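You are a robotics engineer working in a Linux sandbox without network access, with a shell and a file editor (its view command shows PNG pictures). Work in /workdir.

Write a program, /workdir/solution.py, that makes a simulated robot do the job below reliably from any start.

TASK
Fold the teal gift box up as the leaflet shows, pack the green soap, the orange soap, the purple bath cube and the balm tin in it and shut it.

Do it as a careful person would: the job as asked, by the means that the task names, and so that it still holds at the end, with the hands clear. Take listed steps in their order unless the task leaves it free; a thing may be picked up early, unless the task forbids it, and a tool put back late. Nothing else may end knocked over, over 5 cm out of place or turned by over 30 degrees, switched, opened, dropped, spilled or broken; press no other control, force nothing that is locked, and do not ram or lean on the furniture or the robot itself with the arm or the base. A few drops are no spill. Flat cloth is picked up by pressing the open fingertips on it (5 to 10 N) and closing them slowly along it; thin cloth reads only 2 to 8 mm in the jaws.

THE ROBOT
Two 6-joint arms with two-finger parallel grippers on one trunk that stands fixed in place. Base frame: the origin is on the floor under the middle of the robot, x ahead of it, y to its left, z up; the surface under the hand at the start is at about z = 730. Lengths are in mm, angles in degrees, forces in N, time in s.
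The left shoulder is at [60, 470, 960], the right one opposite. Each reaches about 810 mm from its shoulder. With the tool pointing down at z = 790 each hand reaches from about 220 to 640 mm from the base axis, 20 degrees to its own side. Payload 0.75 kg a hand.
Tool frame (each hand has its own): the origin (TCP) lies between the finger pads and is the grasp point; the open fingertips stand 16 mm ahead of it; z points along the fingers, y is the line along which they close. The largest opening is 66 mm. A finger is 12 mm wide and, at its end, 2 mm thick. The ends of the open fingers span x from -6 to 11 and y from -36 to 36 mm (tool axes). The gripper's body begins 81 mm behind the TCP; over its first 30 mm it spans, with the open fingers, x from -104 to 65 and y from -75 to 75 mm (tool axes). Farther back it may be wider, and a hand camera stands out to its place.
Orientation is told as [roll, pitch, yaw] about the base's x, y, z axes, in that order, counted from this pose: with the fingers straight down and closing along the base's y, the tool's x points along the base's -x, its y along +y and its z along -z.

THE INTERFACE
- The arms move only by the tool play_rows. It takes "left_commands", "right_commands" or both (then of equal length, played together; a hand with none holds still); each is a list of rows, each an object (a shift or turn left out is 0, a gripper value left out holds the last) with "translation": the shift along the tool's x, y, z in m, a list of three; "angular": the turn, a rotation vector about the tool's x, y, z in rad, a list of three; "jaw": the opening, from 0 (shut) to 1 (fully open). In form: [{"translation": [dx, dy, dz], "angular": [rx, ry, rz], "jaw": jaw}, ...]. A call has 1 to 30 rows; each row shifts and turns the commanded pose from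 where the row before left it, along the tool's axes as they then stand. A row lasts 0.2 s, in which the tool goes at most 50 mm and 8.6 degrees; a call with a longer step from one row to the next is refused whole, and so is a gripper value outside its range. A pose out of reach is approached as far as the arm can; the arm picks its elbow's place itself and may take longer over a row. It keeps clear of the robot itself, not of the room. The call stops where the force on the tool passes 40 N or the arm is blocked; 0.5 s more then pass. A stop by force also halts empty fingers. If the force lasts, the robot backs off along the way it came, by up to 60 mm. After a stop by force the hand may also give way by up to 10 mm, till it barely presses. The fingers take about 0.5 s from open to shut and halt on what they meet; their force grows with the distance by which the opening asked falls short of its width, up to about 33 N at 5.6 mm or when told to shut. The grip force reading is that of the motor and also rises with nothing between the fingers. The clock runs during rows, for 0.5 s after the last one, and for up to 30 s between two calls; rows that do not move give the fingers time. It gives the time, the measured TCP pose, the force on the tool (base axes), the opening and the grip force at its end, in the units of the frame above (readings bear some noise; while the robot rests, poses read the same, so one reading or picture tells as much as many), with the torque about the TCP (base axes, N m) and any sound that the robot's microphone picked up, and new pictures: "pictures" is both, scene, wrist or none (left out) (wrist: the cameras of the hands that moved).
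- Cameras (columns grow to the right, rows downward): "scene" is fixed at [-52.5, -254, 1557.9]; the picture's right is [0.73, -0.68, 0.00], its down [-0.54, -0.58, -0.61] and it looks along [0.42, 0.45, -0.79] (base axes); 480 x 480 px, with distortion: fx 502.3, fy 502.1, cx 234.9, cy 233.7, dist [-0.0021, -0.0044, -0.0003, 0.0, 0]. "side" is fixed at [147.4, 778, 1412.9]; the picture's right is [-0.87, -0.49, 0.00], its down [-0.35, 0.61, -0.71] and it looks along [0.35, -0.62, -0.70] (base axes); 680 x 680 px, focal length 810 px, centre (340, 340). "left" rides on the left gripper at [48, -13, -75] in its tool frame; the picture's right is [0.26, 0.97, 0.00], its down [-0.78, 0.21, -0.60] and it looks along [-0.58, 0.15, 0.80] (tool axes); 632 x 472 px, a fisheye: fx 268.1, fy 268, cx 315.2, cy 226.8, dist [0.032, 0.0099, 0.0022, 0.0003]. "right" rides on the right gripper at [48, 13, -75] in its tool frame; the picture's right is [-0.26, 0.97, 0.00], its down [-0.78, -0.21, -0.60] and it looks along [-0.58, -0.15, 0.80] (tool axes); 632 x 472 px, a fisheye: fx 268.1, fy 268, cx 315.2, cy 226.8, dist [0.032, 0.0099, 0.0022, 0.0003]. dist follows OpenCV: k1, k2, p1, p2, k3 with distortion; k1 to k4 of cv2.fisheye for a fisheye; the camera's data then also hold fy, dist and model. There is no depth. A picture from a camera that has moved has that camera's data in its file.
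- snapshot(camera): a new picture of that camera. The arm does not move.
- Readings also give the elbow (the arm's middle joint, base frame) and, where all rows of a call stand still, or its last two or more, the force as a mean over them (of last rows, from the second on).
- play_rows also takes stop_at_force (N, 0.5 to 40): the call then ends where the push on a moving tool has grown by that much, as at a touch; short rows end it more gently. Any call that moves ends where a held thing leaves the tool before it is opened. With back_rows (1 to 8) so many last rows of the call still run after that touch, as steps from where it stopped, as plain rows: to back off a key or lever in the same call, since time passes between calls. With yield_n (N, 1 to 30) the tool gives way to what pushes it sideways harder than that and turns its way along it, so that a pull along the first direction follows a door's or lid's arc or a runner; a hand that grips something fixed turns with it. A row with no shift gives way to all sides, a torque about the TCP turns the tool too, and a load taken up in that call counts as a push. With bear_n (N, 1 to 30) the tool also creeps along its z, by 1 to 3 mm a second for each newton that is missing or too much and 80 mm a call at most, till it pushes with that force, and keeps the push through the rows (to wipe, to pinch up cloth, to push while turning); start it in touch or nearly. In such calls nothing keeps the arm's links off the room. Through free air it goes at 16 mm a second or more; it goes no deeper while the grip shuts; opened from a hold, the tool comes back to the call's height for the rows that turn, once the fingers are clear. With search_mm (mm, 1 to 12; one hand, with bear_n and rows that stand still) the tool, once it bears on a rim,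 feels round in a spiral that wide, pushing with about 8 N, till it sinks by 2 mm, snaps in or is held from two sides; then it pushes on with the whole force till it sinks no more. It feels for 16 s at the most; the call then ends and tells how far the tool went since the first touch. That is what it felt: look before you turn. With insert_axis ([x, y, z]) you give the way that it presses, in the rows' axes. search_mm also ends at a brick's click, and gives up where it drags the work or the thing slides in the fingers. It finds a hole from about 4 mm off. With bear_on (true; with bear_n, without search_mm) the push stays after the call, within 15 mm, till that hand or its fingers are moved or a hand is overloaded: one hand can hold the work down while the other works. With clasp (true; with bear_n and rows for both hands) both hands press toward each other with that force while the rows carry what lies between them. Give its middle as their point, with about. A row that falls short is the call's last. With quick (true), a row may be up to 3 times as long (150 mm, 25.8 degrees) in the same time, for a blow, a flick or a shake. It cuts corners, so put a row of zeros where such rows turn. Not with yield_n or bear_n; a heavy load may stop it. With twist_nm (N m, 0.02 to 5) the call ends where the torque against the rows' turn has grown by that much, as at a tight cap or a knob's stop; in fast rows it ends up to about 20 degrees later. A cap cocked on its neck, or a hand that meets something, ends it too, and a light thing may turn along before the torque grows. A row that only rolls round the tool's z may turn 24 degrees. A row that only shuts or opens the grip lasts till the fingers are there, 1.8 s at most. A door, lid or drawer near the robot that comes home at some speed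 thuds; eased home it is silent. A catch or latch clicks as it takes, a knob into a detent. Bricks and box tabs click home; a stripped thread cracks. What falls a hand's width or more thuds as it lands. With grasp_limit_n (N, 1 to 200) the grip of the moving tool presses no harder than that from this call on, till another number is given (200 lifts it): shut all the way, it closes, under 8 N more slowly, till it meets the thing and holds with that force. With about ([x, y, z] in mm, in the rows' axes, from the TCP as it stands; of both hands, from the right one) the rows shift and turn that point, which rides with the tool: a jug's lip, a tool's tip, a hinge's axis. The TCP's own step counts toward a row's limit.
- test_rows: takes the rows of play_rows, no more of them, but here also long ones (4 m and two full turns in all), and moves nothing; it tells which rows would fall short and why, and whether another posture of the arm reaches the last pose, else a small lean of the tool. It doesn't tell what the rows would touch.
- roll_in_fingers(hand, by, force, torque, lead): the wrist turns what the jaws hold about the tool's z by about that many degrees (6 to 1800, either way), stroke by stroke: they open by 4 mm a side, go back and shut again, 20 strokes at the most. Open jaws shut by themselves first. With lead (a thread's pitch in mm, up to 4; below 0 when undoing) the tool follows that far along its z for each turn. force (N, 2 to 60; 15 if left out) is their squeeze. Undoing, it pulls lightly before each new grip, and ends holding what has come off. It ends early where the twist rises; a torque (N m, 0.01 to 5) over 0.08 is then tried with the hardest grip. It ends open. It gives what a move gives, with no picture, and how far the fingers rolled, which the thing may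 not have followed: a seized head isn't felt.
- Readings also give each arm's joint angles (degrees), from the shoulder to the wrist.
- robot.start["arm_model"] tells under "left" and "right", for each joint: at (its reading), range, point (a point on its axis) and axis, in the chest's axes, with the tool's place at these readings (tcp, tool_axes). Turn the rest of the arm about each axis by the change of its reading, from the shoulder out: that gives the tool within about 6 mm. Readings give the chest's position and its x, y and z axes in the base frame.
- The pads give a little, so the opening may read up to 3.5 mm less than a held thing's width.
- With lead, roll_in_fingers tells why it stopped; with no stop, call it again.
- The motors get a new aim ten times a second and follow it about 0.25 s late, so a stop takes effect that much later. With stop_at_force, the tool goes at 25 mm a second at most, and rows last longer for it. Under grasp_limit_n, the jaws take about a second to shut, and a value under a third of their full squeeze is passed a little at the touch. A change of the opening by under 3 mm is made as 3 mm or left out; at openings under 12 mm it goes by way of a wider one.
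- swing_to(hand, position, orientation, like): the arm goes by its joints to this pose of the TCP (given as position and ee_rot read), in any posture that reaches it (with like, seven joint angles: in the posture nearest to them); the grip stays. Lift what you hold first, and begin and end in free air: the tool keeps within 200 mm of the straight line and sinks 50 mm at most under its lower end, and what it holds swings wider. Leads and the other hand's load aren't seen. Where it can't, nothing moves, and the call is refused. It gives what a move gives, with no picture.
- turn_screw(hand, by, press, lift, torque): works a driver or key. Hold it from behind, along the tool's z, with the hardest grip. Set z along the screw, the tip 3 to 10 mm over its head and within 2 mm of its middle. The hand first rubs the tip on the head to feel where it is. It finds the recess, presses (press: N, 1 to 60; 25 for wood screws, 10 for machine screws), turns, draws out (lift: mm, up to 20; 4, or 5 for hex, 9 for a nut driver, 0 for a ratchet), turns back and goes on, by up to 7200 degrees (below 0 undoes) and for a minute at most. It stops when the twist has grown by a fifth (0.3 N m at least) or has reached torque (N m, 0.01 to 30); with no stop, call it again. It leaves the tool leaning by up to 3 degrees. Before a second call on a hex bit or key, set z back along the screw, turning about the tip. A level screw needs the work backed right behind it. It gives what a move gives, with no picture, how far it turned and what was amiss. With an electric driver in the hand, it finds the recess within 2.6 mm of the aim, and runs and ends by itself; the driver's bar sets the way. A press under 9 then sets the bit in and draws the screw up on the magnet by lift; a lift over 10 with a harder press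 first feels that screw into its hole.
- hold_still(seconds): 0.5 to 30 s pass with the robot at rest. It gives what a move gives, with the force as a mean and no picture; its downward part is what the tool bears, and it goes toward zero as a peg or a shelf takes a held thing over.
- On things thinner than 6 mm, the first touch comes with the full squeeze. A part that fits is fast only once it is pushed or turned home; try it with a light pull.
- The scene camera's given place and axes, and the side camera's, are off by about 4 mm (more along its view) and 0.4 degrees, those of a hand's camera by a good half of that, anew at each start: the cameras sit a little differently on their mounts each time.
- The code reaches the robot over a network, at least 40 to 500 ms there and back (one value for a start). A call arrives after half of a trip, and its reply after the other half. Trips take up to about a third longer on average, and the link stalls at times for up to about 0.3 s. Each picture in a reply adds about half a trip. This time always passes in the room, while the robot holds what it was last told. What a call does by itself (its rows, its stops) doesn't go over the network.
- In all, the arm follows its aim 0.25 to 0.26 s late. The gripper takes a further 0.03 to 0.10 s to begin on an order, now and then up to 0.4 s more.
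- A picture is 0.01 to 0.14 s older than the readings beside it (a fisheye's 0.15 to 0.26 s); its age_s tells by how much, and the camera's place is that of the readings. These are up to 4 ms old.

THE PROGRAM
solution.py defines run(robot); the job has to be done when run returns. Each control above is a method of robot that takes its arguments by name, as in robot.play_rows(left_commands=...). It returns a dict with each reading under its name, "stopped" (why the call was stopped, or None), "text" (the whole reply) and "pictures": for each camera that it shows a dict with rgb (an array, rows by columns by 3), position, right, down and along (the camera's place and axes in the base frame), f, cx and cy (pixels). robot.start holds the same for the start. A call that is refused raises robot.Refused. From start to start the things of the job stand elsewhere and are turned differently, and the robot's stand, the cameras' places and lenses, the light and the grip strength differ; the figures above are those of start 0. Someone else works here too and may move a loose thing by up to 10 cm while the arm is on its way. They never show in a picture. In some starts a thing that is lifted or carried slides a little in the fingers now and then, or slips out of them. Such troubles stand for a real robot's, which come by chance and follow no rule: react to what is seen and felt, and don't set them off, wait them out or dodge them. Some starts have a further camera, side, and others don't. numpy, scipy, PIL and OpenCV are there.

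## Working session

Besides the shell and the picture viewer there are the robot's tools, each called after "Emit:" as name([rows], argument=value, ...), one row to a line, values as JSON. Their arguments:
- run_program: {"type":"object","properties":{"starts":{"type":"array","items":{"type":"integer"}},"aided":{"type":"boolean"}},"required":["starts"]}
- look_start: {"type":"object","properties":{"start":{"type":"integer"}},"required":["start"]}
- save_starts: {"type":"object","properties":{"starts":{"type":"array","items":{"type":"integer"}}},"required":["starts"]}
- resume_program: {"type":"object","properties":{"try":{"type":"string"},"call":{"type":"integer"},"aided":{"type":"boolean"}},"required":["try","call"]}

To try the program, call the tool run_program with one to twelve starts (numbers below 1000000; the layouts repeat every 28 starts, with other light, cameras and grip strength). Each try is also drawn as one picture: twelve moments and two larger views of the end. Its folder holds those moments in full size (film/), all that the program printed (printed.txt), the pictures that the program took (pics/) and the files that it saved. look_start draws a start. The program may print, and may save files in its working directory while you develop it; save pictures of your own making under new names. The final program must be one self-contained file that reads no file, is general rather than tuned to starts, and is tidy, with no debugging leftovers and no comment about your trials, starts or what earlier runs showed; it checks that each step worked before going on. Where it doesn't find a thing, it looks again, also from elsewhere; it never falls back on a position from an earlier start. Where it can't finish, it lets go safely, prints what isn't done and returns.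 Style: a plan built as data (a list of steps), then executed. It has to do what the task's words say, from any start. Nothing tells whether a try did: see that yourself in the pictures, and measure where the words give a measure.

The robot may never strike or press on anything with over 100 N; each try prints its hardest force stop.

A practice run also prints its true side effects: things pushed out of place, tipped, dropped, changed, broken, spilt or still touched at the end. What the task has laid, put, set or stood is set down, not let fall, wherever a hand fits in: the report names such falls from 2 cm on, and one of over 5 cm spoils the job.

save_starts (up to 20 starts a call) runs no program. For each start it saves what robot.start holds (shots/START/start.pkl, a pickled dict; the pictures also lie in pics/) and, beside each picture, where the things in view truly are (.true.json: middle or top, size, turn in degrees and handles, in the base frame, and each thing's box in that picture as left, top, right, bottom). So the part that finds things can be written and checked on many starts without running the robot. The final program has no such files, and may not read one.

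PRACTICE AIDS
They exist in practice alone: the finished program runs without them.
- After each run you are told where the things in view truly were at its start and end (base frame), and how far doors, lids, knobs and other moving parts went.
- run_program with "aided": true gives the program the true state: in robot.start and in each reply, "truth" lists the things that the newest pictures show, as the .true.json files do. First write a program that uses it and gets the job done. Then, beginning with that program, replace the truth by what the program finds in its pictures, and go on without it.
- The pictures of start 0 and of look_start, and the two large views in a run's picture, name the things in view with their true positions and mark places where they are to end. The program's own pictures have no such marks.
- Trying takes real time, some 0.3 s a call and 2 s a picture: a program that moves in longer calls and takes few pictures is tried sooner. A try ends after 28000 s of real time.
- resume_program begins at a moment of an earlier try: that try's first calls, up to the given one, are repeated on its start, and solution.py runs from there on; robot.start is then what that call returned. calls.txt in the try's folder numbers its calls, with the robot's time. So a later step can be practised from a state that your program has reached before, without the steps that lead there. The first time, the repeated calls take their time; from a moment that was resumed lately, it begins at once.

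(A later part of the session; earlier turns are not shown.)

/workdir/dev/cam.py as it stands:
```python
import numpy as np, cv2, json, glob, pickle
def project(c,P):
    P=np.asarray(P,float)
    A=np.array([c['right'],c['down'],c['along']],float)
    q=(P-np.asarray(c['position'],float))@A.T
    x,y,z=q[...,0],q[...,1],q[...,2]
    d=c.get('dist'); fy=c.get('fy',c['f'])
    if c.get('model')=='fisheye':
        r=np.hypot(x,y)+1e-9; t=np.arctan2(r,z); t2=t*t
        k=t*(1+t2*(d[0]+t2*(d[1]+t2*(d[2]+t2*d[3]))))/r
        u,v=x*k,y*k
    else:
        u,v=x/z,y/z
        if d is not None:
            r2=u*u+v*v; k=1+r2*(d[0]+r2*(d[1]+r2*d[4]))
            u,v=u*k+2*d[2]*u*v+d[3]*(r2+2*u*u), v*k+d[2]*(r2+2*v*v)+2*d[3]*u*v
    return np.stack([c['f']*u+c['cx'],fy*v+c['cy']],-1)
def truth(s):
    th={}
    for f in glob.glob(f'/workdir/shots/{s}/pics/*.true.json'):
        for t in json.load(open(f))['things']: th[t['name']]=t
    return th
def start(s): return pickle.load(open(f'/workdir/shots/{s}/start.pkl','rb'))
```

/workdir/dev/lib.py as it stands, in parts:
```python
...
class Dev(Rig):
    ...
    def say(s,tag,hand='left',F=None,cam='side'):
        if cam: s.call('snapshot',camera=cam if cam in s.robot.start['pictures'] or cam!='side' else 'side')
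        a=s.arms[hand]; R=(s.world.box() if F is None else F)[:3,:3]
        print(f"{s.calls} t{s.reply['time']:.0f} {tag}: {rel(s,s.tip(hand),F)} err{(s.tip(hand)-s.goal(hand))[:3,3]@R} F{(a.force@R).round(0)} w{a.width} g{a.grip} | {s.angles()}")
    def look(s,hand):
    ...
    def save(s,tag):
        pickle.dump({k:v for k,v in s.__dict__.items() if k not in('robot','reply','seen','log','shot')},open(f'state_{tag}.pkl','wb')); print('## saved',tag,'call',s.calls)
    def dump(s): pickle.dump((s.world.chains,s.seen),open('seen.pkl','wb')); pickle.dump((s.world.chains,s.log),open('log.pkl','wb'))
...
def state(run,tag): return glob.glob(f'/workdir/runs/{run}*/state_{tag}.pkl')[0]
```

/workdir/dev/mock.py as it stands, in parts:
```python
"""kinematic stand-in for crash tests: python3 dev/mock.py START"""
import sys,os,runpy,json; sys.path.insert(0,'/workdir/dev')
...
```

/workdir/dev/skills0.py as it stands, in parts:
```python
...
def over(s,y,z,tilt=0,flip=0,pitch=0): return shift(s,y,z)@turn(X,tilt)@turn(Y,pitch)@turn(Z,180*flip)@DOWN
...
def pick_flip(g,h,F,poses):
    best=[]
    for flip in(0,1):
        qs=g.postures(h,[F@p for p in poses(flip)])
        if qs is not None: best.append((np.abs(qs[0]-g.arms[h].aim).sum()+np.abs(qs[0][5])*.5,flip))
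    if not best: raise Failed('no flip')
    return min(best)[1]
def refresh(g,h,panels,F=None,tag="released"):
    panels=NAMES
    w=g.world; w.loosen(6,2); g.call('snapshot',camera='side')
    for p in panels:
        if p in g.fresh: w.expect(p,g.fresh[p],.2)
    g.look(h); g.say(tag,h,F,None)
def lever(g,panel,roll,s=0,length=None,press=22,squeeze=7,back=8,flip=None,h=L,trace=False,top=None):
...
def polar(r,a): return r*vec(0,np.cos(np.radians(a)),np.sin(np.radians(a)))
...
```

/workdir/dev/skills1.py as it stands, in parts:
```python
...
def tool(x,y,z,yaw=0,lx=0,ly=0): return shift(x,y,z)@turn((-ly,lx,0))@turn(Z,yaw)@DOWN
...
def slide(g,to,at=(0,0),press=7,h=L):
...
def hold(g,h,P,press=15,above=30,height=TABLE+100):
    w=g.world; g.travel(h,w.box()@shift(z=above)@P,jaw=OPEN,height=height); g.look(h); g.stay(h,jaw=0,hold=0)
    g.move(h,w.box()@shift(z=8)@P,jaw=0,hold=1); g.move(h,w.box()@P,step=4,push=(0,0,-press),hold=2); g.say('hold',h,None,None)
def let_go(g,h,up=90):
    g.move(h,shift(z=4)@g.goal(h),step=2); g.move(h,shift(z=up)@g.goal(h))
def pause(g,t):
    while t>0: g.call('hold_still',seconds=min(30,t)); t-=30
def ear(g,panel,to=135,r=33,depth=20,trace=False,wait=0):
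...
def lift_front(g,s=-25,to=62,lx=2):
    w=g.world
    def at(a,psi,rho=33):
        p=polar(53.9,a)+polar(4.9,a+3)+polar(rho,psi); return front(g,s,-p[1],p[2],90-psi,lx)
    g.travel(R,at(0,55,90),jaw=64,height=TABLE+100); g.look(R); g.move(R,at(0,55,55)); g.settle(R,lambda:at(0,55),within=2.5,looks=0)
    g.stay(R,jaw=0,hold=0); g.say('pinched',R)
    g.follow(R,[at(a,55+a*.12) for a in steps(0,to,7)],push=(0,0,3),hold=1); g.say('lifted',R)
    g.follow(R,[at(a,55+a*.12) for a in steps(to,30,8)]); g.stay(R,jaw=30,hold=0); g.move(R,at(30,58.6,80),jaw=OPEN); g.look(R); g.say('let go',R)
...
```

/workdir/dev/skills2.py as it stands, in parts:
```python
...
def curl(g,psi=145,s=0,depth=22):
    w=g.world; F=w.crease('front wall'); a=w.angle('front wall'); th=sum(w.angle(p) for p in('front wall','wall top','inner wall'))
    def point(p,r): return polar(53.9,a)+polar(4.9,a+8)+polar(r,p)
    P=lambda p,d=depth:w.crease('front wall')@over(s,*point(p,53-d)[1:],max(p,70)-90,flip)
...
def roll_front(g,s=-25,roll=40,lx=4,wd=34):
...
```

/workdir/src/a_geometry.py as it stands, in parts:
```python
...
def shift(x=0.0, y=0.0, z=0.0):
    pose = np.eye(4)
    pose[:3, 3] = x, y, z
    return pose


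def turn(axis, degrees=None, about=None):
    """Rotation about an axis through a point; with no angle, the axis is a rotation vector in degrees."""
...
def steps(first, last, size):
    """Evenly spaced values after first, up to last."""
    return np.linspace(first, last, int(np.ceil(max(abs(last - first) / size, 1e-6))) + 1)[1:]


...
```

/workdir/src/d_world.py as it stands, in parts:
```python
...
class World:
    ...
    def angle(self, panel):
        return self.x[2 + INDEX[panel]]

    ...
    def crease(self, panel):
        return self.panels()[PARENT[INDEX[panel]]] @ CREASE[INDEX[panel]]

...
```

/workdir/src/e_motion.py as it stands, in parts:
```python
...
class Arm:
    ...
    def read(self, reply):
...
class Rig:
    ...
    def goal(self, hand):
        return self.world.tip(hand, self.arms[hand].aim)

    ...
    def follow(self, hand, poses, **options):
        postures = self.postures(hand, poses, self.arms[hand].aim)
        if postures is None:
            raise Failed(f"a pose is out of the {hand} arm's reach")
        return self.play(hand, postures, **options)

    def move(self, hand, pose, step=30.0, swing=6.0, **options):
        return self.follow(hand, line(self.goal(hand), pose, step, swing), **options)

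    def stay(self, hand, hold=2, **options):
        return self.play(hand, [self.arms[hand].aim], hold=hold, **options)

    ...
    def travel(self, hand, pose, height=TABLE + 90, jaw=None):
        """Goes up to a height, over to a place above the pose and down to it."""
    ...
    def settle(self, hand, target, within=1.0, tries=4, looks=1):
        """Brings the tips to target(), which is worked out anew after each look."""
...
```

```bash
cd /workdir && cat >> dev/skills2.py <<'EOF'
def park(g,h=R): g.travel(h,tool(330,-170,900,0) if h==R else tool(330,380,900,0),jaw=OPEN,height=TABLE+130)
def bend(g,panel,to=147,s=0,flip=None,h=L,wait=5,depth=21):
    w=g.world; th=w.angle(panel); Ln=LENGTH[panel]
    ye=Ln*np.cos(np.radians(th)); ze=Ln*np.sin(np.radians(th)); z0=max(3,ze-depth)
    yi=z0/np.tan(np.radians(th)); lo,hi=min(yi,ye)-7,max(yi,ye)+7; op=max(hi-lo,24); mid=(lo+hi)/2
    depth=ze-z0; tilt=to-90
    if flip is None: flip=pick_flip(g,h,w.crease(panel),lambda f:[turn(X,a)@over(s,0,35,0,f) for a in(0,tilt/2,tilt)])
    g.travel(h,w.crease(panel)@over(s,mid,ze+25,0,flip),jaw=op); g.look(h)
    ok=g.settle(h,lambda:w.crease(panel)@over(s,mid,z0,0,flip),within=2)
    F=w.crease(panel); path=[];jaws=[]
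    for a in steps(th,85,6):
        e=polar(Ln,a); gap=depth/np.tan(np.radians(a))
        path.append(F@over(s,e[1]-gap/2,e[2]-depth,0,flip)); jaws.append(max(0,gap-3))
    g.follow(h,[F@over(s,(ye+yi)/2,z0,0,flip)],jaw=max(0,ye-yi-3),hold=1,grasp_limit_n=200)
    P=over(s,0,Ln-depth,0,flip)
    g.follow(h,path+[F@P]*2,jaw=jaws+[0,0])
    g.follow(h,[F@turn(X,a)@P for a in steps(0,tilt,5)],push=(0,0,-2),hold=1); pause(g,wait); g.say('bent',h,F)
    g.follow(h,[F@turn(X,a)@P for a in steps(tilt,3,8)]); g.stay(h,jaw=24,hold=0)
    g.move(h,shift(z=70)@g.goal(h),jaw=OPEN); refresh(g,h,[panel],F)
EOF
sed -i 's/push=(0,0,-1),hold=1); g.say(.bent.,L,F)/push=(0,0,-1),hold=1); pause(g,5); g.say("bent",L,F)/; s/a=w.angle(.front wall.); th=sum/a=w.angle("front wall"); a0=a; th=sum/' dev/skills2.py
python3 - <<'EOF'
s=open('/workdir/dev/skills2.py').read()
s=s.replace("def point(p,r): return polar(53.9,a)+polar(4.9,a+8)+polar(r,p)","def point(p,r): a=np.interp(p,(100,psi),(a0,15)); return polar(53.9,a)+polar(4.9,a+8)+polar(r,p)")
open('/workdir/dev/skills2.py','w').write(s)
EOF
cat > solution.py <<'EOF'
import sys; sys.path.insert(0,'/workdir/dev')
from skills2 import *
def run(robot):
    g=Dev(robot,state('019','c')); w=g.world
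    try:
        let_go(g,R); park(g)
        bend(g,'right side'); bend(g,'left side'); g.travel(L,w.box()@tool(0,100,130,90),jaw=OPEN); slide(g,(388,240)); g.travel(L,w.box()@tool(0,100,130,90),jaw=OPEN)
        hold(g,R,tool(-55,-160,.75,0,-12,-30)); g.save('c')
        for p in('right back ear','right front ear','left back ear'): ear(g,p,152,wait=5)
        g.travel(L,w.box()@tool(0,100,130,90),jaw=OPEN); let_go(g,R,40); hold(g,R,tool(74,-162,.75,0,-5,-33),height=TABLE+40)
        ear(g,'left front ear',152,wait=5)
        g.travel(L,w.box()@tool(0,60,150,-90),jaw=OPEN); refresh(g,L,[])
        let_go(g,R); park(g); g.save('d')
        for i in range(3):
            if w.angle('inner wall')+w.angle('wall top')<19: lever(g,'inner wall',50,back=8.5)
        slide(g,(330,215)); hold(g,L,tool(0,25,.75,90,0,26),press=22,above=75); g.save('e')
        lift_front(g,to=52); let_go(g,L,130); park(g); g.save('f'); curl(g)
        hold(g,L,tool(0,25,.75,90,0,26),press=22,above=75); g.save('g')
        roll_front(g)
    finally: g.dump()
EOF
sed -i 's/python3 dev/python3 dev/' dev/mock.py; python3 dev/mock.py 19 runs/019_start19/state_c.pkl 2>&1| cut -c1-110 | tail -5
```

```text
389 t267 over: [-26.3 -46.6  58.1] [40.1  3.8  1.5] err[-1.7  1.   0.2] F[0. 0. 0.] w34.0 g0.0 | (rs=81) (ls=7
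391 t268 down37: [-26.7 -48.   43.5] [39.8  3.8  1.6] err[-2.1 -0.4 -4.4] F[0. 0. 0.] w34.0 g0.0 | (rs=81) (ls
393 t269 down27: [-26.7 -48.   33.6] [39.8  3.8  1.6] err[-2.1 -0.4 -4.4] F[0. 0. 0.] w34.0 g0.0 | (rs=81) (ls
395 t270 down17: [-26.7 -48.1  23.6] [39.8  3.8  1.6] err[-2.1 -0.5 -4.3] F[0. 0. 0.] w34.0 g0.0 | (rs=81) (ls
## saved h call 395
```

Emit:
resume_program(try="019_start19", call=184, aided=true)

```text
start 19: the program ran to its end; ended at 660 s after 232 calls; force stops 2, the hardest at 46 N; side effects: gift box is still touched; gift box inner is still touched; picture: runs/025_start19/film.png
truly, at the start (base frame, mm): teal gift box middle [380.0, 225.0, 731.0], turned -8.0 degrees; green soap middle [463.0, -88.0, 747.0], turned -146.0 degrees; teal gift box inside top [380.0, 226.0, 732.0], turned -8.0 degrees; orange soap middle [346.0, -58.0, 747.0], turned -153.0 degrees; purple bath cube middle [388.0, -131.0, 747.0], turned -144.0 degrees; balm tin middle [421.0, -15.0, 747.0], turned -150.0 degrees; teal gift box front wall middle [368.0, 139.0, 731.0], turned to -0.0 degrees (shut 90.0, open 0.0); teal gift box wall top middle [364.0, 110.0, 731.0], turned to -0.0 degrees (shut 90.0, open 0.0); teal gift box inner wall middle [360.0, 81.0, 731.0], turned to 0.0 degrees (shut 90.0, open 0.0); teal gift box right front ear middle [485.0, 123.0, 731.0], turned to -0.0 degrees (shut 90.0, open 0.0); teal gift box right side middle [497.0, 209.0, 731.0], turned to -0.0 degrees (shut 90.0, open 0.0); teal gift box left front ear middle [251.0, 155.0, 731.0], turned to -0.0 degrees (shut 90.0, open 0.0); teal gift box left side middle [263.0, 241.0, 731.0], turned to -0.0 degrees (shut 90.0, open 0.0); teal gift box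 back wall middle [392.0, 311.0, 731.0], turned to -0.0 degrees (shut 90.0, open 0.0); bamboo soap board middle [404.0, -73.0, 734.0], turned -150.0 degrees; teal gift box right back ear middle [508.0, 294.0, 731.0], turned to 0.0 degrees (shut 90.0, open 0.0)
truly, at the end (base frame, mm): teal gift box middle [330.0, 291.0, 731.0], turned -8.0 degrees; green soap middle [463.0, -88.0, 747.0], turned -146.0 degrees; teal gift box inside top [330.0, 292.0, 732.0], turned -8.0 degrees; orange soap middle [346.0, -58.0, 747.0], turned -153.0 degrees; purple bath cube middle [388.0, -131.0, 747.0], turned -144.0 degrees; balm tin middle [421.0, -15.0, 747.0], turned -150.0 degrees; teal gift box wall top middle [313.0, 179.0, 748.0], turned to 3.0 degrees (shut 90.0, open 0.0); teal gift box inner wall middle [314.0, 182.0, 775.0], turned to 81.1 degrees (shut 90.0, open 0.0); teal gift box front wall middle [317.0, 206.0, 739.0], turned to 17.9 degrees (shut 90.0, open 0.0); teal gift box left front ear middle [257.0, 242.0, 760.0], turned to 86.0 degrees (shut 90.0, open 0.0); teal gift box right front ear middle [386.0, 223.0, 761.0], turned to 85.4 degrees (shut 90.0, open 0.0); teal gift box left side middle [237.0, 304.0, 758.0], turned to 84.5 degrees (shut 90.0, open 0.0); teal gift box right side middle [423.0, 277.0, 758.0], turned to 83.0 degrees (shut 90.0, open 0.0); teal gift box left back ear middle [274.0, 359.0, 760.0], turned to 86.2 degrees (shut 90.0, open 0.0); teal gift box right back ear middle [403.0, 340.0, 761.0], turned to 85.8 degrees (shut 90.0, open 0.0); teal gift box back wall middle [342.0, 377.0, 731.0], turned to 0.0 degrees (shut 90.0, open 0.0)
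truly, parts that move: teal gift box front wall turns from 90 (shut) to 0 (open) degrees: -0 at the start, -6.4 to 47.5 on the way, 17.9 at the end; teal gift box wall top turns from 90 (shut) to 0 (open) degrees: -0 at the start, -0.2 to 14.5 on the way, 3 at the end; teal gift box inner wall turns from 90 (shut) to 0 (open) degrees: 0 at the start, 0 to 136 on the way, 81.1 at the end; teal gift box right front ear turns from 90 (shut) to 0 (open) degrees: -0 at the start, -8.4 to 148 on the way, 85.4 at the end; teal gift box right side turns from 90 (shut) to 0 (open) degrees: -0 at the start, -0 to 144.9 on the way, 83 at the end; teal gift box left front ear turns from 90 (shut) to 0 (open) degrees: -0 at the start, -24.2 to 149.1 on the way, 86 at the end; teal gift box left side turns from 90 (shut) to 0 (open) degrees: -0 at the start, -0 to 147.8 on the way, 84.5 at the end; teal gift box back wall turns from 90 (shut) to 0 (open) degrees: -0 at the start, -1.5 to 4.2 on the way, 0 at the end
d f call 372
380 t610 pinched: [-1.1 81.4 39.3] [ 19.6  -0.5 179.7] err[-2.   0.8  4. ] F[1. 0. 5.] w0.7 g26.0 | rs=83 ls=84 rfe=86 lfe=86 rbe=86 lbe=87 fw=2 wt=14 iw=55 (llw=1) box 332 204 733 y-6 t2
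383 t621 bent: [ 9.7 29.4 24.5] [-54.2   2.4 179.9] err[ 8.4 -2.  -8.9] F[-2.  1.  4.] w1.1 g26.0 | rs=83 ls=84 rfe=86 lfe=86 rbe=86 lbe=87 fw=1 wt=9 iw=136 bw=-2 (llw=1) box 322 212 732 y-5 t1
388 t625 released: [ 6.5 52.3 83.4] [ -0.9   1.4 179.9] err[  5.8  -1.5 -10.4] F[ 1. -1. -6.] w65.9 g0.1 | rs=83 ls=84 rfe=86 lfe=86 rbe=86 lbe=87 fw=8 iw=80 (bw=-2) (llw=1) box 322 215 731 y-4 t0
!! 393 stopped in row 4 (left hand): the force on the tool passed its limit at 46 N (the readings are from after the stop); the commanded pose is now the measured one {}
393 t635 hold: [-5.8 23.9  4.1] [ 0.8 26.3 90.5] err[0. 0. 0.] F[-1. -1.  1.] w0.0 g0.2 | rs=83 ls=84 rfe=86 lfe=86 rbe=86 lbe=87 fw=8 iw=80 (llw=1) box 322 215 731 y-4 t0
## saved g call 393
401 t645 before: [ -26.7 -137.8    8.1] [40.   3.7  1.6] err[-1.7  0.3  0.1] F[-4. -9.  5.] w0.0 g19.7 | rs=83 ls=84 rfe=86 lfe=86 rbe=86 lbe=87 fw=8 iw=80 (llw=1) box 320 214 731 y-4 t0
404 t650 arc50: [ -27.4 -104.    24. ] [39.3  4.1  1.5] err[-2.3 -4.2 -7.6] F[-4. -9.  1.] w0.0 g19.6 | rs=83 ls=84 rfe=86 lfe=86 rbe=86 lbe=86 fw=25 wt=1 iw=79 (llw=1) box 320 224 731 y-5 t0
406 t652 arc86: [-24.4 -82.6  32.2] [39.3  3.7  1.4] err[ 0.2 -2.5 -1.7] F[ -6. -14.   4.] w33.3 g0.0 | rs=83 ls=84 rfe=86 lfe=86 rbe=86 lbe=86 fw=48 wt=2 iw=79 (llw=1) box 324 245 731 y-6 t0
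408 t654 apex: [-23.1 -71.2  49.9] [39.1  3.9  1. ] err[ 1.5 -4.5 -7.1] F[ -5. -12.   2.] w33.7 g0.0 | rs=83 ls=84 rfe=85 lfe=86 rbe=86 lbe=86 fw=24 wt=3 iw=81 (llw=1) box 326 261 731 y-7 t0
410 t656 over: [-21.7 -50.5  57.3] [39.2  3.6  0.9] err[ 2.9 -2.9 -0.6] F[ -6. -17.   4.] w33.7 g0.1 | rs=83 ls=84 rfe=85 lfe=86 rbe=86 lbe=86 fw=23 wt=3 iw=81 (llw=1) box 328 279 731 y-8 t0
412 t657 down37: [-21.5 -48.2  48.3] [40.1  3.4  1.1] err[ 3.1 -0.6  0.4] F[1. 1. 3.] w33.7 g0.0 | rs=83 ls=84 rfe=85 lfe=86 rbe=86 lbe=86 fw=23 wt=3 iw=81 (llw=1) box 329 284 731 y-8 t0
414 t659 down27: [-22.1 -50.1  34.3] [39.5  3.5  1. ] err[ 2.5 -2.5 -3.6] F[ -4. -10.   4.] w33.7 g0.0 | rs=83 ls=84 rfe=85 lfe=86 rbe=86 lbe=86 fw=21 wt=3 iw=81 (llw=1) box 329 287 731 y-8 t0
416 t660 down17: [-22.5 -50.8  23.9] [39.3  3.5  1. ] err[ 2.1 -3.2 -4. ] F[ -4. -11.   4.] w33.7 g0.0 | rs=83 ls=84 rfe=85 lfe=86 rbe=86 lbe=86 fw=18 wt=3 iw=81 (llw=1) box 330 291 731 y-8 t0
## saved h call 416
```

```bash
cd /workdir && head -n 52 runs/025_start19/printed.txt | grep -vE "pinched|above|squeezed" | sed -E 's/\[[^]]*\] \[[^]]*\] //' | cut -c1-200
```

```text
resumed 184
199 t308 bent: err[4.4 0.9 2.3] F[1. 2. 4.] w1.1 g25.8 | rs=145 ls=72 rfe=-8 lfe=-1 rbe=-9 lbe=-1 box 388 238 733 y-2 t1
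204 t312 released: err[-2.2  1.7  1.7] F[-0. -2. -6.] w65.9 g0.0 | rs=85 ls=72 rfe=-1 (lfe=-1) rbe=-1 (lbe=-1) box 392 247 731 y-2 t0
!! 212 stopped in row 2 (left hand): the held thing left the tool; the commanded pose is now the measured one {}
216 t334 bent: err[-3.9  1.5  0.8] F[ 4.  9. 11.] w0.7 g26.1 | rs=85 ls=148 rfe=-1 lfe=-24 rbe=-1 lbe=-24 (llw=1) box 391 246 731 y-3 t0
221 t339 released: err[ 1.   0.9 -0.8] F[ 2.  1. -7.] w65.5 g0.2 | rs=85 ls=87 (rfe=-1) lfe=-10 (rbe=-1) lbe=-10 llw=1 box 392 246 731 y-3 t0
slide (388, 240) [392.  234.9  -2.9] rs=85 ls=87 rfe=-1 lfe=-10 rbe=-1 lbe=-10 (llw=1) box 389 240 731 y-3 t0
235 t365 hold: err[1.9 0.4 2.8] F[-1. -3. 23.] w0.0 g19.4 | (rs=85) (ls=87) rfe=-1 lfe=-10 rbe=-1 lbe=-10 (llw=1) box 389 240 731 y-3 t0
## saved c call 235
245 t384 right back ear 152: err[-1.1 -3.9  5.1] F[-12.   5.   1.] w1.5 g25.8 | rs=81 (ls=87) rfe=-1 lfe=-10 rbe=148 (lbe=-10) fw=-4 wt=3 iw=3 bw=-1 (llw=1) box 390 239 739 y-3 t2
250 t394 let go: err[1.8 2.8 3.1] F[-2.  0. -5.] w21.8 g0.0 | rs=84 (ls=87) (rfe=-1) lfe=-10 rbe=87 (lbe=-10) fw=-1 (llw=1) box 392 239 731 y-4 t0
260 t412 right front ear 152: err[-0.2 -1.8  3.4] F[-15.   5.   0.] w1.5 g26.0 | rs=80 ls=87 rfe=148 lfe=-10 rbe=87 (lbe=-10) fw=-6 wt=2 iw=3 (llw=1) box 392 239 734 y-4 t2
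265 t422 let go: err[2.9 2.9 2.3] F[-2.  1. -6.] w21.8 g0.1 | rs=83 ls=87 rfe=87 lfe=-10 rbe=87 (lbe=-10) (llw=1) box 392 239 731 y-4 t0
274 t438 left back ear 152: err[1.5 6.5 1.5] F[ 5.  3. -1.] w0.7 g25.9 | (rs=83) ls=85 rfe=87 lfe=-10 rbe=87 lbe=149 fw=1 bw=-1 llw=1 box 395 238 732 y-5 t1
279 t449 let go: err[-0.1 -0.6  2.2] F[-1.  2. -6.] w21.8 g0.0 | (rs=83) ls=84 rfe=87 lfe=-10 rbe=87 lbe=87 llw=1 box 395 238 731 y-5 t0
287 t462 hold: err[ 1.6 -0.3  2.2] F[ -8. -11.  22.] w0.0 g20.3 | rs=83 (ls=84) rfe=87 (lfe=-10) rbe=87 lbe=87 (llw=1) box 395 237 731 y-5 t0
295 t479 left front ear 152: err[-0.7  2.6 -0.4] F[ 5. -3. -6.] w1.1 g25.9 | (rs=83) ls=86 rfe=87 lfe=149 rbe=87 lbe=87 fw=1 bw=-1 (llw=1) box 393 237 732 y-4 t1
300 t489 let go: err[-0.5  0.5  0.5] F[-1.  3. -6.] w21.8 g0.0 | rs=83 ls=84 rfe=87 lfe=87 rbe=87 lbe=87 (bw=-1) (llw=1) box 392 237 731 y-4 t0
303 t494 released: err[0.7 2.8 1.3] F[-1.  1. -6.] w65.5 g0.1 | rs=83 ls=84 rfe=87 (lfe=87) rbe=87 lbe=87 (llw=1) box 392 237 731 y-4 t0
## saved d call 306
317 t522 rolled 50: err[ 1.7 -8.3 -8.3] F[-2. -2. 19.] w39.6 g0.0 | rs=83 ls=84 rfe=86 lfe=87 rbe=87 lbe=87 iw=3 (llw=1) box 392 233 731 y-4 t0
321 t524 released: err[-1.5  0.8  2.4] F[-7.  6. -6.] w65.9 g0.1 | rs=83 ls=84 rfe=86 lfe=87 rbe=87 lbe=87 wt=1 iw=3 (llw=1) box 392 233 731 y-4 t0
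332 t545 rolled 50: err[ 0.6 -2.7 -1.2] F[-3.  5. 24.] w54.8 g5.7 | rs=83 ls=84 rfe=86 lfe=87 rbe=87 lbe=87 wt=9 iw=50 (llw=1) box 392 232 731 y-4 t0
336 t547 released: err[-0.7 -1.1 -1. ] F[-7.  7. -6.] w65.9 g0.1 | rs=83 ls=84 rfe=86 lfe=87 rbe=87 lbe=87 wt=2 iw=21 (llw=1) box 391 234 731 y-3 t0
slide (330, 215) [351.2 212.6  -4.3] rs=83 ls=84 rfe=86 lfe=87 rbe=87 lbe=87 wt=2 iw=21 (llw=1) box 350 216 731 y-4 t0
slide (330, 215) [334.8 212.7  -4.9] rs=83 ls=84 rfe=86 lfe=87 rbe=87 lbe=87 wt=2 iw=21 (llw=1) box 334 216 731 y-5 t0
355 t577 hold: err[0.  1.5 2.9] F[-8.  7. 35.] w0.0 g20.6 | rs=83 ls=84 rfe=86 lfe=87 rbe=87 lbe=87 wt=2 (iw=21) (llw=1) box 334 216 731 y-5 t0
## saved e call 355
!! 363 stopped in row 8 (left hand): the force on the tool passed its limit at 46 N (the readings are from after the stop); the commanded pose is now the measured one {}
364 t588 lifted: err[0. 0. 0.] F[3. 7. 0.] w0.7 g26.2 | rs=83 ls=84 rfe=86 lfe=87 rbe=87 lbe=87 fw=31 wt=4 iw=24 bw=1 (llw=1) box 337 215 732 y-6 t1
369 t591 let go: err[-4.1 -1.8 -1. ] F[ 5. 12. -5.] w65.9 g0.1 | rs=83 ls=84 rfe=86 lfe=87 rbe=87 lbe=87 fw=15 wt=3 iw=22 (llw=1) box 335 213 731 y-6 t0
## saved f call 372
383 t621 bent: err[ 8.4 -2.  -8.9] F[-2.  1.  4.] w1.1 g26.0 | rs=83 ls=84 rfe=86 lfe=86 rbe=86 lbe=87 fw=1 wt=9 iw=136 bw=-2 (llw=1) box 322 212 732 y-5 t1
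388 t625 released: err[  5.8  -1.5 -10.4] F[ 1. -1. -6.] w65.9 g0.1 | rs=83 ls=84 rfe=86 lfe=86 rbe=86 lbe=87 fw=8 iw=80 (bw=-2) (llw=1) box 322 215 731 y-4 t0
!! 393 stopped in row 4 (left hand): the force on the tool passed its limit at 46 N (the readings are from after the stop); the commanded pose is now the measured one {}
393 t635 hold: err[0. 0. 0.] F[-1. -1.  1.] w0.0 g0.2 | rs=83 ls=84 rfe=86 lfe=86 rbe=86 lbe=87 fw=8 iw=80 (llw=1) box 322 215 731 y-4 t0
## saved g call 393
401 t645 before: err[-1.7  0.3  0.1] F[-4. -9.  5.] w0.0 g19.7 | rs=83 ls=84 rfe=86 lfe=86 rbe=86 lbe=87 fw=8 iw=80 (llw=1) box 320 214 731 y-4 t0
404 t650 arc50: err[-2.3 -4.2 -7.6] F[-4. -9.  1.] w0.0 g19.6 | rs=83 ls=84 rfe=86 lfe=86 rbe=86 lbe=86 fw=25 wt=1 iw=79 (llw=1) box 320 224 731 y-5 t0
406 t652 arc86: err[ 0.2 -2.5 -1.7] F[ -6. -14.   4.] w33.3 g0.0 | rs=83 ls=84 rfe=86 lfe=86 rbe=86 lbe=86 fw=48 wt=2 iw=79 (llw=1) box 324 245 731 y-6 t0
408 t654 apex: err[ 1.5 -4.5 -7.1] F[ -5. -12.   2.] w33.7 g0.0 | rs=83 ls=84 rfe=85 lfe=86 rbe=86 lbe=86 fw=24 wt=3 iw=81 (llw=1) box 326 261 731 y-7 t0
410 t656 over: err[ 2.9 -2.9 -0.6] F[ -6. -17.   4.] w33.7 g0.1 | rs=83 ls=84 rfe=85 lfe=86 rbe=86 lbe=86 fw=23 wt=3 iw=81 (llw=1) box 328 279 731 y-8 t0
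412 t657 down37: err[ 3.1 -0.6  0.4] F[1. 1. 3.] w33.7 g0.0 | rs=83 ls=84 rfe=85 lfe=86 rbe=86 lbe=86 fw=23 wt=3 iw=81 (llw=1) box 329 284 731 y-8 t0
```

```bash
cd /workdir && python3 - <<'EOF'
s=open('/workdir/dev/skills1.py').read()
s=s.replace("push=(0,0,3),hold=1); g.say('lifted',R)","push=(0,0,3),hold=1); pause(g,4); g.say('lifted',R)")
open('/workdir/dev/skills1.py','w').write(s)
EOF
cat > solution.py <<'EOF'
import sys; sys.path.insert(0,'/workdir/dev')
from skills2 import *
def run(robot):
    g=Dev(robot,state('025','e')); w=g.world
    try:
        g.stay(L,push=(0,0,-11),hold=3); g.say('eased')
        lift_front(g,to=55); let_go(g,L,130); park(g); g.save('f'); curl(g)
        hold(g,L,tool(0,25,.75,90,0,26),press=11,above=75); g.save('g')
        roll_front(g)
    finally: g.dump()
EOF
python3 dev/mock.py 19 runs/025_start19/state_e.pkl 2>&1| cut -c1-110 | tail -2
```

```text
417 t69 down17: [-26.4 -47.8  24.1] [39.9  3.8  1.5] err[-1.8 -0.2 -3.8] F[0. 0. 0.] w34.0 g0.0 | (rs=83) (ls=
## saved h call 417
```

Emit:
resume_program(try="025_start19", call=355, aided=true)

```text
start 19: the program ran to its end; ended at 664 s after 62 calls; force stops 0; side effects: gift box is still touched; gift box inner is still touched; picture: runs/026_start19/film.png
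truly, at the start (base frame, mm): teal gift box middle [380.0, 225.0, 731.0], turned -8.0 degrees; green soap middle [463.0, -88.0, 747.0], turned -146.0 degrees; teal gift box inside top [380.0, 226.0, 732.0], turned -8.0 degrees; orange soap middle [346.0, -58.0, 747.0], turned -153.0 degrees; purple bath cube middle [388.0, -131.0, 747.0], turned -144.0 degrees; balm tin middle [421.0, -15.0, 747.0], turned -150.0 degrees; teal gift box front wall middle [368.0, 139.0, 731.0], turned to -0.0 degrees (shut 90.0, open 0.0); teal gift box wall top middle [364.0, 110.0, 731.0], turned to -0.0 degrees (shut 90.0, open 0.0); teal gift box inner wall middle [360.0, 81.0, 731.0], turned to 0.0 degrees (shut 90.0, open 0.0); teal gift box right front ear middle [485.0, 123.0, 731.0], turned to -0.0 degrees (shut 90.0, open 0.0); teal gift box right side middle [497.0, 209.0, 731.0], turned to -0.0 degrees (shut 90.0, open 0.0); teal gift box left front ear middle [251.0, 155.0, 731.0], turned to -0.0 degrees (shut 90.0, open 0.0); teal gift box left side middle [263.0, 241.0, 731.0], turned to -0.0 degrees (shut 90.0, open 0.0); teal gift box back wall middle [392.0, 311.0, 731.0], turned to -0.0 degrees (shut 90.0, open 0.0); bamboo soap board middle [404.0, -73.0, 734.0], turned -150.0 degrees; teal gift box right back ear middle [508.0, 294.0, 731.0], turned to 0.0 degrees (shut 90.0, open 0.0)
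truly, at the end (base frame, mm): teal gift box middle [336.0, 209.0, 731.0], turned -6.0 degrees; green soap middle [463.0, -88.0, 747.0], turned -146.0 degrees; teal gift box inside top [336.0, 211.0, 732.0], turned -6.0 degrees; orange soap middle [346.0, -58.0, 747.0], turned -153.0 degrees; purple bath cube middle [388.0, -131.0, 747.0], turned -144.0 degrees; balm tin middle [421.0, -15.0, 747.0], turned -150.0 degrees; teal gift box wall top middle [332.0, 176.0, 781.0], turned to 7.1 degrees (shut 90.0, open 0.0); teal gift box front wall middle [331.0, 162.0, 755.0], turned to 117.3 degrees (shut 90.0, open 0.0); teal gift box inner wall middle [335.0, 199.0, 768.0], turned to 89.6 degrees (shut 90.0, open 0.0); teal gift box back wall middle [344.0, 296.0, 731.0], turned to 0.1 degrees (shut 90.0, open 0.0); teal gift box right back ear middle [414.0, 261.0, 766.0], turned to 86.4 degrees (shut 90.0, open 0.0); teal gift box left front ear middle [239.0, 191.0, 758.0], turned to 167.6 degrees (shut 90.0, open 0.0); teal gift box left back ear middle [269.0, 275.0, 766.0], turned to 86.7 degrees (shut 90.0, open 0.0); teal gift box left side middle [236.0, 220.0, 757.0], turned to 70.6 degrees (shut 90.0, open 0.0); teal gift box right side middle [435.0, 199.0, 757.0], turned to 70.5 degrees (shut 90.0, open 0.0); teal gift box right front ear middle [426.0, 171.0, 758.0], turned to 167.5 degrees (shut 90.0, open 0.0)
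truly, parts that move: teal gift box front wall turns from 90 (shut) to 0 (open) degrees: -0 at the start, -6.4 to 117.3 on the way, 117.3 at the end; teal gift box wall top turns from 90 (shut) to 0 (open) degrees: -0 at the start, -0.8 to 12.9 on the way, 7.1 at the end; teal gift box inner wall turns from 90 (shut) to 0 (open) degrees: 0 at the start, 0 to 113.3 on the way, 89.6 at the end; teal gift box right front ear turns from 90 (shut) to 0 (open) degrees: -0 at the start, -8.4 to 167.5 on the way, 167.5 at the end; teal gift box right side turns from 90 (shut) to 0 (open) degrees: -0 at the start, -0 to 144.9 on the way, 70.5 at the end; teal gift box left front ear turns from 90 (shut) to 0 (open) degrees: -0 at the start, -24.2 to 167.6 on the way, 167.6 at the end; teal gift box left side turns from 90 (shut) to 0 (open) degrees: -0 at the start, -0 to 147.8 on the way, 70.6 at the end; teal gift box back wall turns from 90 (shut) to 0 (open) degrees: -0 at the start, -1.4 to 1.3 on the way, 0.1 at the end
.4  -2.7 -10.3] F[ 5. 12. -5.] w65.9 g0.1 | rs=83 ls=84 rfe=86 lfe=87 rbe=87 lbe=87 fw=26 wt=2 iw=22 (llw=1) box 337 213 731 y-6 t0
## saved f call 375
383 t617 pinched: [ 0.  72.6 49.7] [ 20.2  -0.3 179.8] err[-0.3 -0.2  0.1] F[-5.  6. -0.] w1.1 g26.1 | rs=83 ls=84 rfe=86 lfe=87 rbe=86 lbe=87 fw=21 wt=10 iw=38 (llw=1) box 336 206 731 y-5 t0
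386 t628 bent: [-0.4 34.  39.3] [-55.4  -0.5 180. ] err[-0.9  2.5  5.9] F[-0.  2.  4.] w0.7 g26.0 | rs=83 ls=84 rfe=86 lfe=87 rbe=86 lbe=87 fw=21 wt=12 iw=113 (llw=1) box 335 210 731 y-5 t0
391 t632 released: [  1.5  51.4 109.2] [ -2.4  -0.3 179.5] err[1.3 1.4 4.3] F[ 2. -0. -6.] w65.9 g0.1 | rs=83 ls=84 rfe=86 lfe=87 rbe=86 lbe=87 fw=26 wt=2 iw=62 (llw=1) box 334 210 731 y-5 t0
396 t642 hold: [ 1.9 22.7  4. ] [-0.9 26.1 89.4] err[ 1.8 -2.2  3.2] F[-6.  4. 17.] w0.0 g19.9 | rs=83 ls=84 rfe=86 lfe=87 rbe=86 lbe=87 fw=26 wt=2 iw=62 (llw=1) box 334 210 731 y-5 t0
## saved g call 396
402 t650 before: [ -24.  -132.8   12.6] [39.7  3.6  1. ] err[ 1.  -0.  -0.8] F[-4. -9.  5.] w0.0 g20.5 | rs=83 ls=84 rfe=86 lfe=87 rbe=86 lbe=87 fw=26 wt=2 iw=62 (llw=1) box 335 209 731 y-6 t0
405 t654 arc50: [ -23.  -100.7   29.6] [39.7  3.8  1.2] err[ 2.  -0.9 -2.1] F[ -4. -12.   5.] w0.0 g20.3 | rs=83 ls=84 rfe=86 lfe=87 rbe=86 lbe=87 fw=45 wt=1 iw=62 (llw=1) box 335 209 731 y-6 t0
407 t656 arc86: [-22.5 -81.1  33.1] [39.8  3.4  1.4] err[ 2.1 -1.  -0.8] F[ -5. -14.   5.] w34.0 g0.1 | rs=83 ls=84 rfe=89 lfe=89 rbe=86 lbe=87 fw=85 wt=1 iw=62 (llw=1) box 335 209 731 y-6 t0
409 t658 apex: [-23.  -73.4  45.7] [38.4  3.8  1.3] err[  1.6  -6.7 -11.4] F[ -5. -18.   1.] w32.9 g0.0 | rs=82 ls=83 rfe=120 lfe=121 rbe=86 lbe=87 fw=94 wt=1 iw=62 (llw=1) box 335 209 731 y-6 t0
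411 t660 over: [-22.3 -54.   44.4] [38.3  3.9  1.1] err[  2.2  -6.4 -13.6] F[ -5. -19.   4.] w33.7 g0.1 | rs=69 ls=69 rfe=147 lfe=148 rbe=86 lbe=87 fw=113 wt=1 iw=52 (llw=1) box 336 209 731 y-6 t0
413 t661 down37: [-23.7 -46.3  48.8] [40.   3.6  1.4] err[0.9 1.2 0.8] F[ -4. -11.   7.] w34.4 g0.9 | rs=71 ls=71 rfe=146 lfe=146 rbe=86 lbe=87 fw=112 wt=1 iw=52 (llw=1) box 336 209 731 y-6 t0
415 t663 down27: [-23.5 -43.6  45.8] [40.8  3.4  1.4] err[1.1 3.9 7.9] F[-4. -9.  9.] w34.8 g1.9 | rs=72 ls=71 rfe=156 lfe=155 rbe=86 lbe=87 fw=114 wt=4 iw=61 (llw=1) box 336 209 731 y-6 t0
417 t664 down17: [-23.5 -40.8  39.3] [41.4  3.3  1.3] err[ 1.1  6.7 11.4] F[-2. -4. 10.] w35.1 g3.3 | rs=70 ls=71 rfe=168 lfe=168 rbe=86 lbe=87 fw=117 wt=7 iw=90 (llw=1) box 336 209 731 y-6 t0
## saved h call 417
```

```bash
cd /workdir && cat > /tmp/l.py <<'EOF'
import sys; sys.path.insert(0,'/workdir/dev')
from lib import *
np.set_printoptions(precision=2,suppress=True,linewidth=220)
for r in('026','023'):
    ch,log=pickle.load(open(glob.glob(f'runs/{r}*/log.pkl')[0],'rb'))
    for e in log:
        if e['hand']=='right' and e['call']>(396 if r=='026' else 350): print(e['call'],'q',e['q'].round(1),'way',e['way'],'cmd-q',e['cmd']-e['q'],'aim-q',e['aim']-e['q'])
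EOF
python3 /tmp/l.py | cut -c1-220
```

```text
397 q [58.3 35.5 97.  62.5 21.4  9.3] way [ 1.  1.  1.  1. -1. -1.] cmd-q [ 0.15 -0.02  0.52  0.26  0.15 -0.46] aim-q [-0.06  0.11  0.01 -0.82  0.56  0.55]
399 q [58.3 35.7 97.1 61.7 21.8 10. ] way [ 1.  1.  1.  1. -1. -1.] cmd-q [ 0.13 -0.12  0.49  0.81 -0.1  -0.96] aim-q [-0.06 -0.03 -0.02 -0.02  0.14 -0.11]
400 q [58.5 42.4 95.  72.8 19.6 -1.4] way [ 1.  1. -1.  1. -1. -1.] cmd-q [ 0.3   0.09 -0.31  0.41 -0.15 -0.57] aim-q [ 0.11  0.19 -0.26 -0.41  0.09  0.28]
401 q [60.2 47.5 86.9 64.3 19.6  8.7] way [ 1.    1.   -1.   -1.    0.27  1.  ] cmd-q [ 0.14 -0.19  0.22  1.71  0.34 -2.18] aim-q [-0.05 -0.1   0.26  1.42  0.18 -1.62]
403 q [60.9 49.8 81.6 57.2 21.  16.8] way [ 1.  1. -1. -1.  1.  1.] cmd-q [ 0.33 -0.12  0.25  2.13 -0.07 -2.45] aim-q [ 0.14 -0.02  0.29  1.85 -0.46 -1.89]
404 q [61.5 49.9 77.4 49.8 22.9 25.3] way [ 1.    0.75 -1.   -1.    1.    1.  ] cmd-q [ 0.48 -0.64  0.26  1.19 -0.04 -1.3 ] aim-q [ 0.21 -0.32  0.38  0.82 -0.36 -0.75]
406 q [62.4 52.5 71.1 43.6 24.7 32.4] way [ 1.  1. -1. -1.  1.  1.] cmd-q [ 0.42 -0.21  0.03  1.13  0.18 -0.94] aim-q [ 0.15 -0.08  0.15  0.76 -0.12 -0.39]
408 q [62.8 52.8 67.  36.7 28.5 40.2] way [ 1.  1. -1. -1.  1.  1.] cmd-q [ 0.48 -0.75 -0.34  1.51 -0.15 -1.2 ] aim-q [ 0.28 -0.65 -0.3   1.22 -0.54 -0.64]
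410 q [63.6 56.8 59.  32.3 31.5 45.9] way [ 1.  1. -1. -1.  1.  1.] cmd-q [ 0.56 -1.11 -0.08  1.55 -0.37 -1.33] aim-q [ 0.3  -0.98  0.03  1.18 -0.65 -0.78]
412 q [63.8 57.2 58.1 33.9 30.5 44.6] way [ 1.  1. -1.  1. -1. -1.] cmd-q [ 0.3  -0.1   0.84  1.24 -0.63 -1.33] aim-q [ 0.03 -0.26  0.75  0.5  -0.44 -0.46]
414 q [63.9 57.7 58.  35.2 29.5 43.2] way [ 1.  1. -1.  1. -1. -1.] cmd-q [ 0.25  0.44  0.8   0.79 -0.36 -0.98] aim-q [-0.02  0.28  0.72  0.04 -0.17 -0.12]
416 q [64.  58.9 57.3 36.1 28.6 42.3] way [ 1.  1. -1.  1. -1. -1.] cmd-q [ 0.16  0.48  1.2   0.7  -0.22 -1.1 ] aim-q [-0.1   0.32  1.11 -0.05 -0.04 -0.23]
351 q [57.9 36.9 94.4 59.9 23.5 10.4] way [ 1.  1.  1.  1. -1. -1.] cmd-q [ 0.15  0.75  0.14  0.2  -0.07 -0.13] aim-q [-0.04  0.19 -0.21 -0.73  0.25  0.75]
353 q [58.  37.  94.5 59.9 23.3 10.4] way [ 1.  1.  1.  1. -1. -1.] cmd-q [ 0.06  0.69  0.01 -0.06  0.27  0.12] aim-q [-0.12  0.07 -0.27 -0.77  0.52  0.78]
354 q [58.4 44.  91.4 66.9 21.5  3. ] way [ 1.  1. -1.  1. -1. -1.] cmd-q [ 0.18  0.84 -0.53  1.43 -0.03 -1.2 ] aim-q [-0.    0.23 -0.29  0.71  0.23 -0.55]
355 q [59.9 49.2 83.6 61.5 21.9 10.2] way [ 1.    1.   -1.   -1.    0.76  1.  ] cmd-q [ 0.18  0.55 -0.22  0.94  0.15 -0.8 ] aim-q [-0.   -0.06  0.02  0.6  -0.08 -0.6 ]
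357 q [60.7 51.5 78.3 55.1 22.9 17.7] way [ 1.  1. -1. -1.  1.  1.] cmd-q [ 0.27  0.68 -0.27  1.45  0.09 -1.24] aim-q [ 0.09  0.06 -0.02  1.1  -0.21 -1.03]
358 q [61.4 51.4 74.5 49.  24.9 25. ] way [ 1.  1. -1. -1.  1.  1.] cmd-q [ 0.45  0.56 -0.82 -0.24  0.35  0.64] aim-q [ 0.19 -0.02 -0.5  -0.67  0.11  0.84]
360 q [62.3 54.4 67.  41.7 27.6 33.7] way [ 1.  1. -1. -1.  1.  1.] cmd-q [ 0.34  0.57 -0.19  1.45 -0.21 -1.09] aim-q [ 0.07 -0.01  0.13  1.01 -0.43 -0.9 ]
362 q [62.9 54.3 62.5 36.4 30.9 40.2] way [ 1.  1. -1. -1.  1.  1.] cmd-q [ 0.27  0.5  -0.35  0.84  0.04 -0.65] aim-q [ 0.09 -0.12 -0.1   0.49 -0.27 -0.45]
364 q [63.7 58.2 54.3 32.5 33.9 45.1] way [ 1.  1. -1. -1.  1.  1.] cmd-q [ 0.36  0.61 -0.45  0.64  0.06 -0.07] aim-q [ 0.1   0.03 -0.14  0.2  -0.14  0.13]
366 q [63.7 58.9 54.  33.8 32.9 43.9] way [ 1.  1. -1.  1. -1. -1.] cmd-q [ 0.32  1.25 -0.07  0.29 -0.14 -0.22] aim-q [ 0.05  0.37  0.04 -0.33  0.06  0.44]
368 q [63.7 59.6 53.3 34.8 32.4 42.9] way [ 1.  1. -1.  1. -1. -1.] cmd-q [ 0.29  1.63  0.36  0.04 -0.31 -0.12] aim-q [ 0.03  0.75  0.47 -0.59 -0.12  0.54]
370 q [63.8 60.4 52.7 35.5 31.5 42.1] way [ 1.  1. -1.  1. -1. -1.] cmd-q [ 0.19  2.03  0.67  0.03 -0.22 -0.2 ] aim-q [-0.07  1.15  0.78 -0.6  -0.02  0.47]
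```

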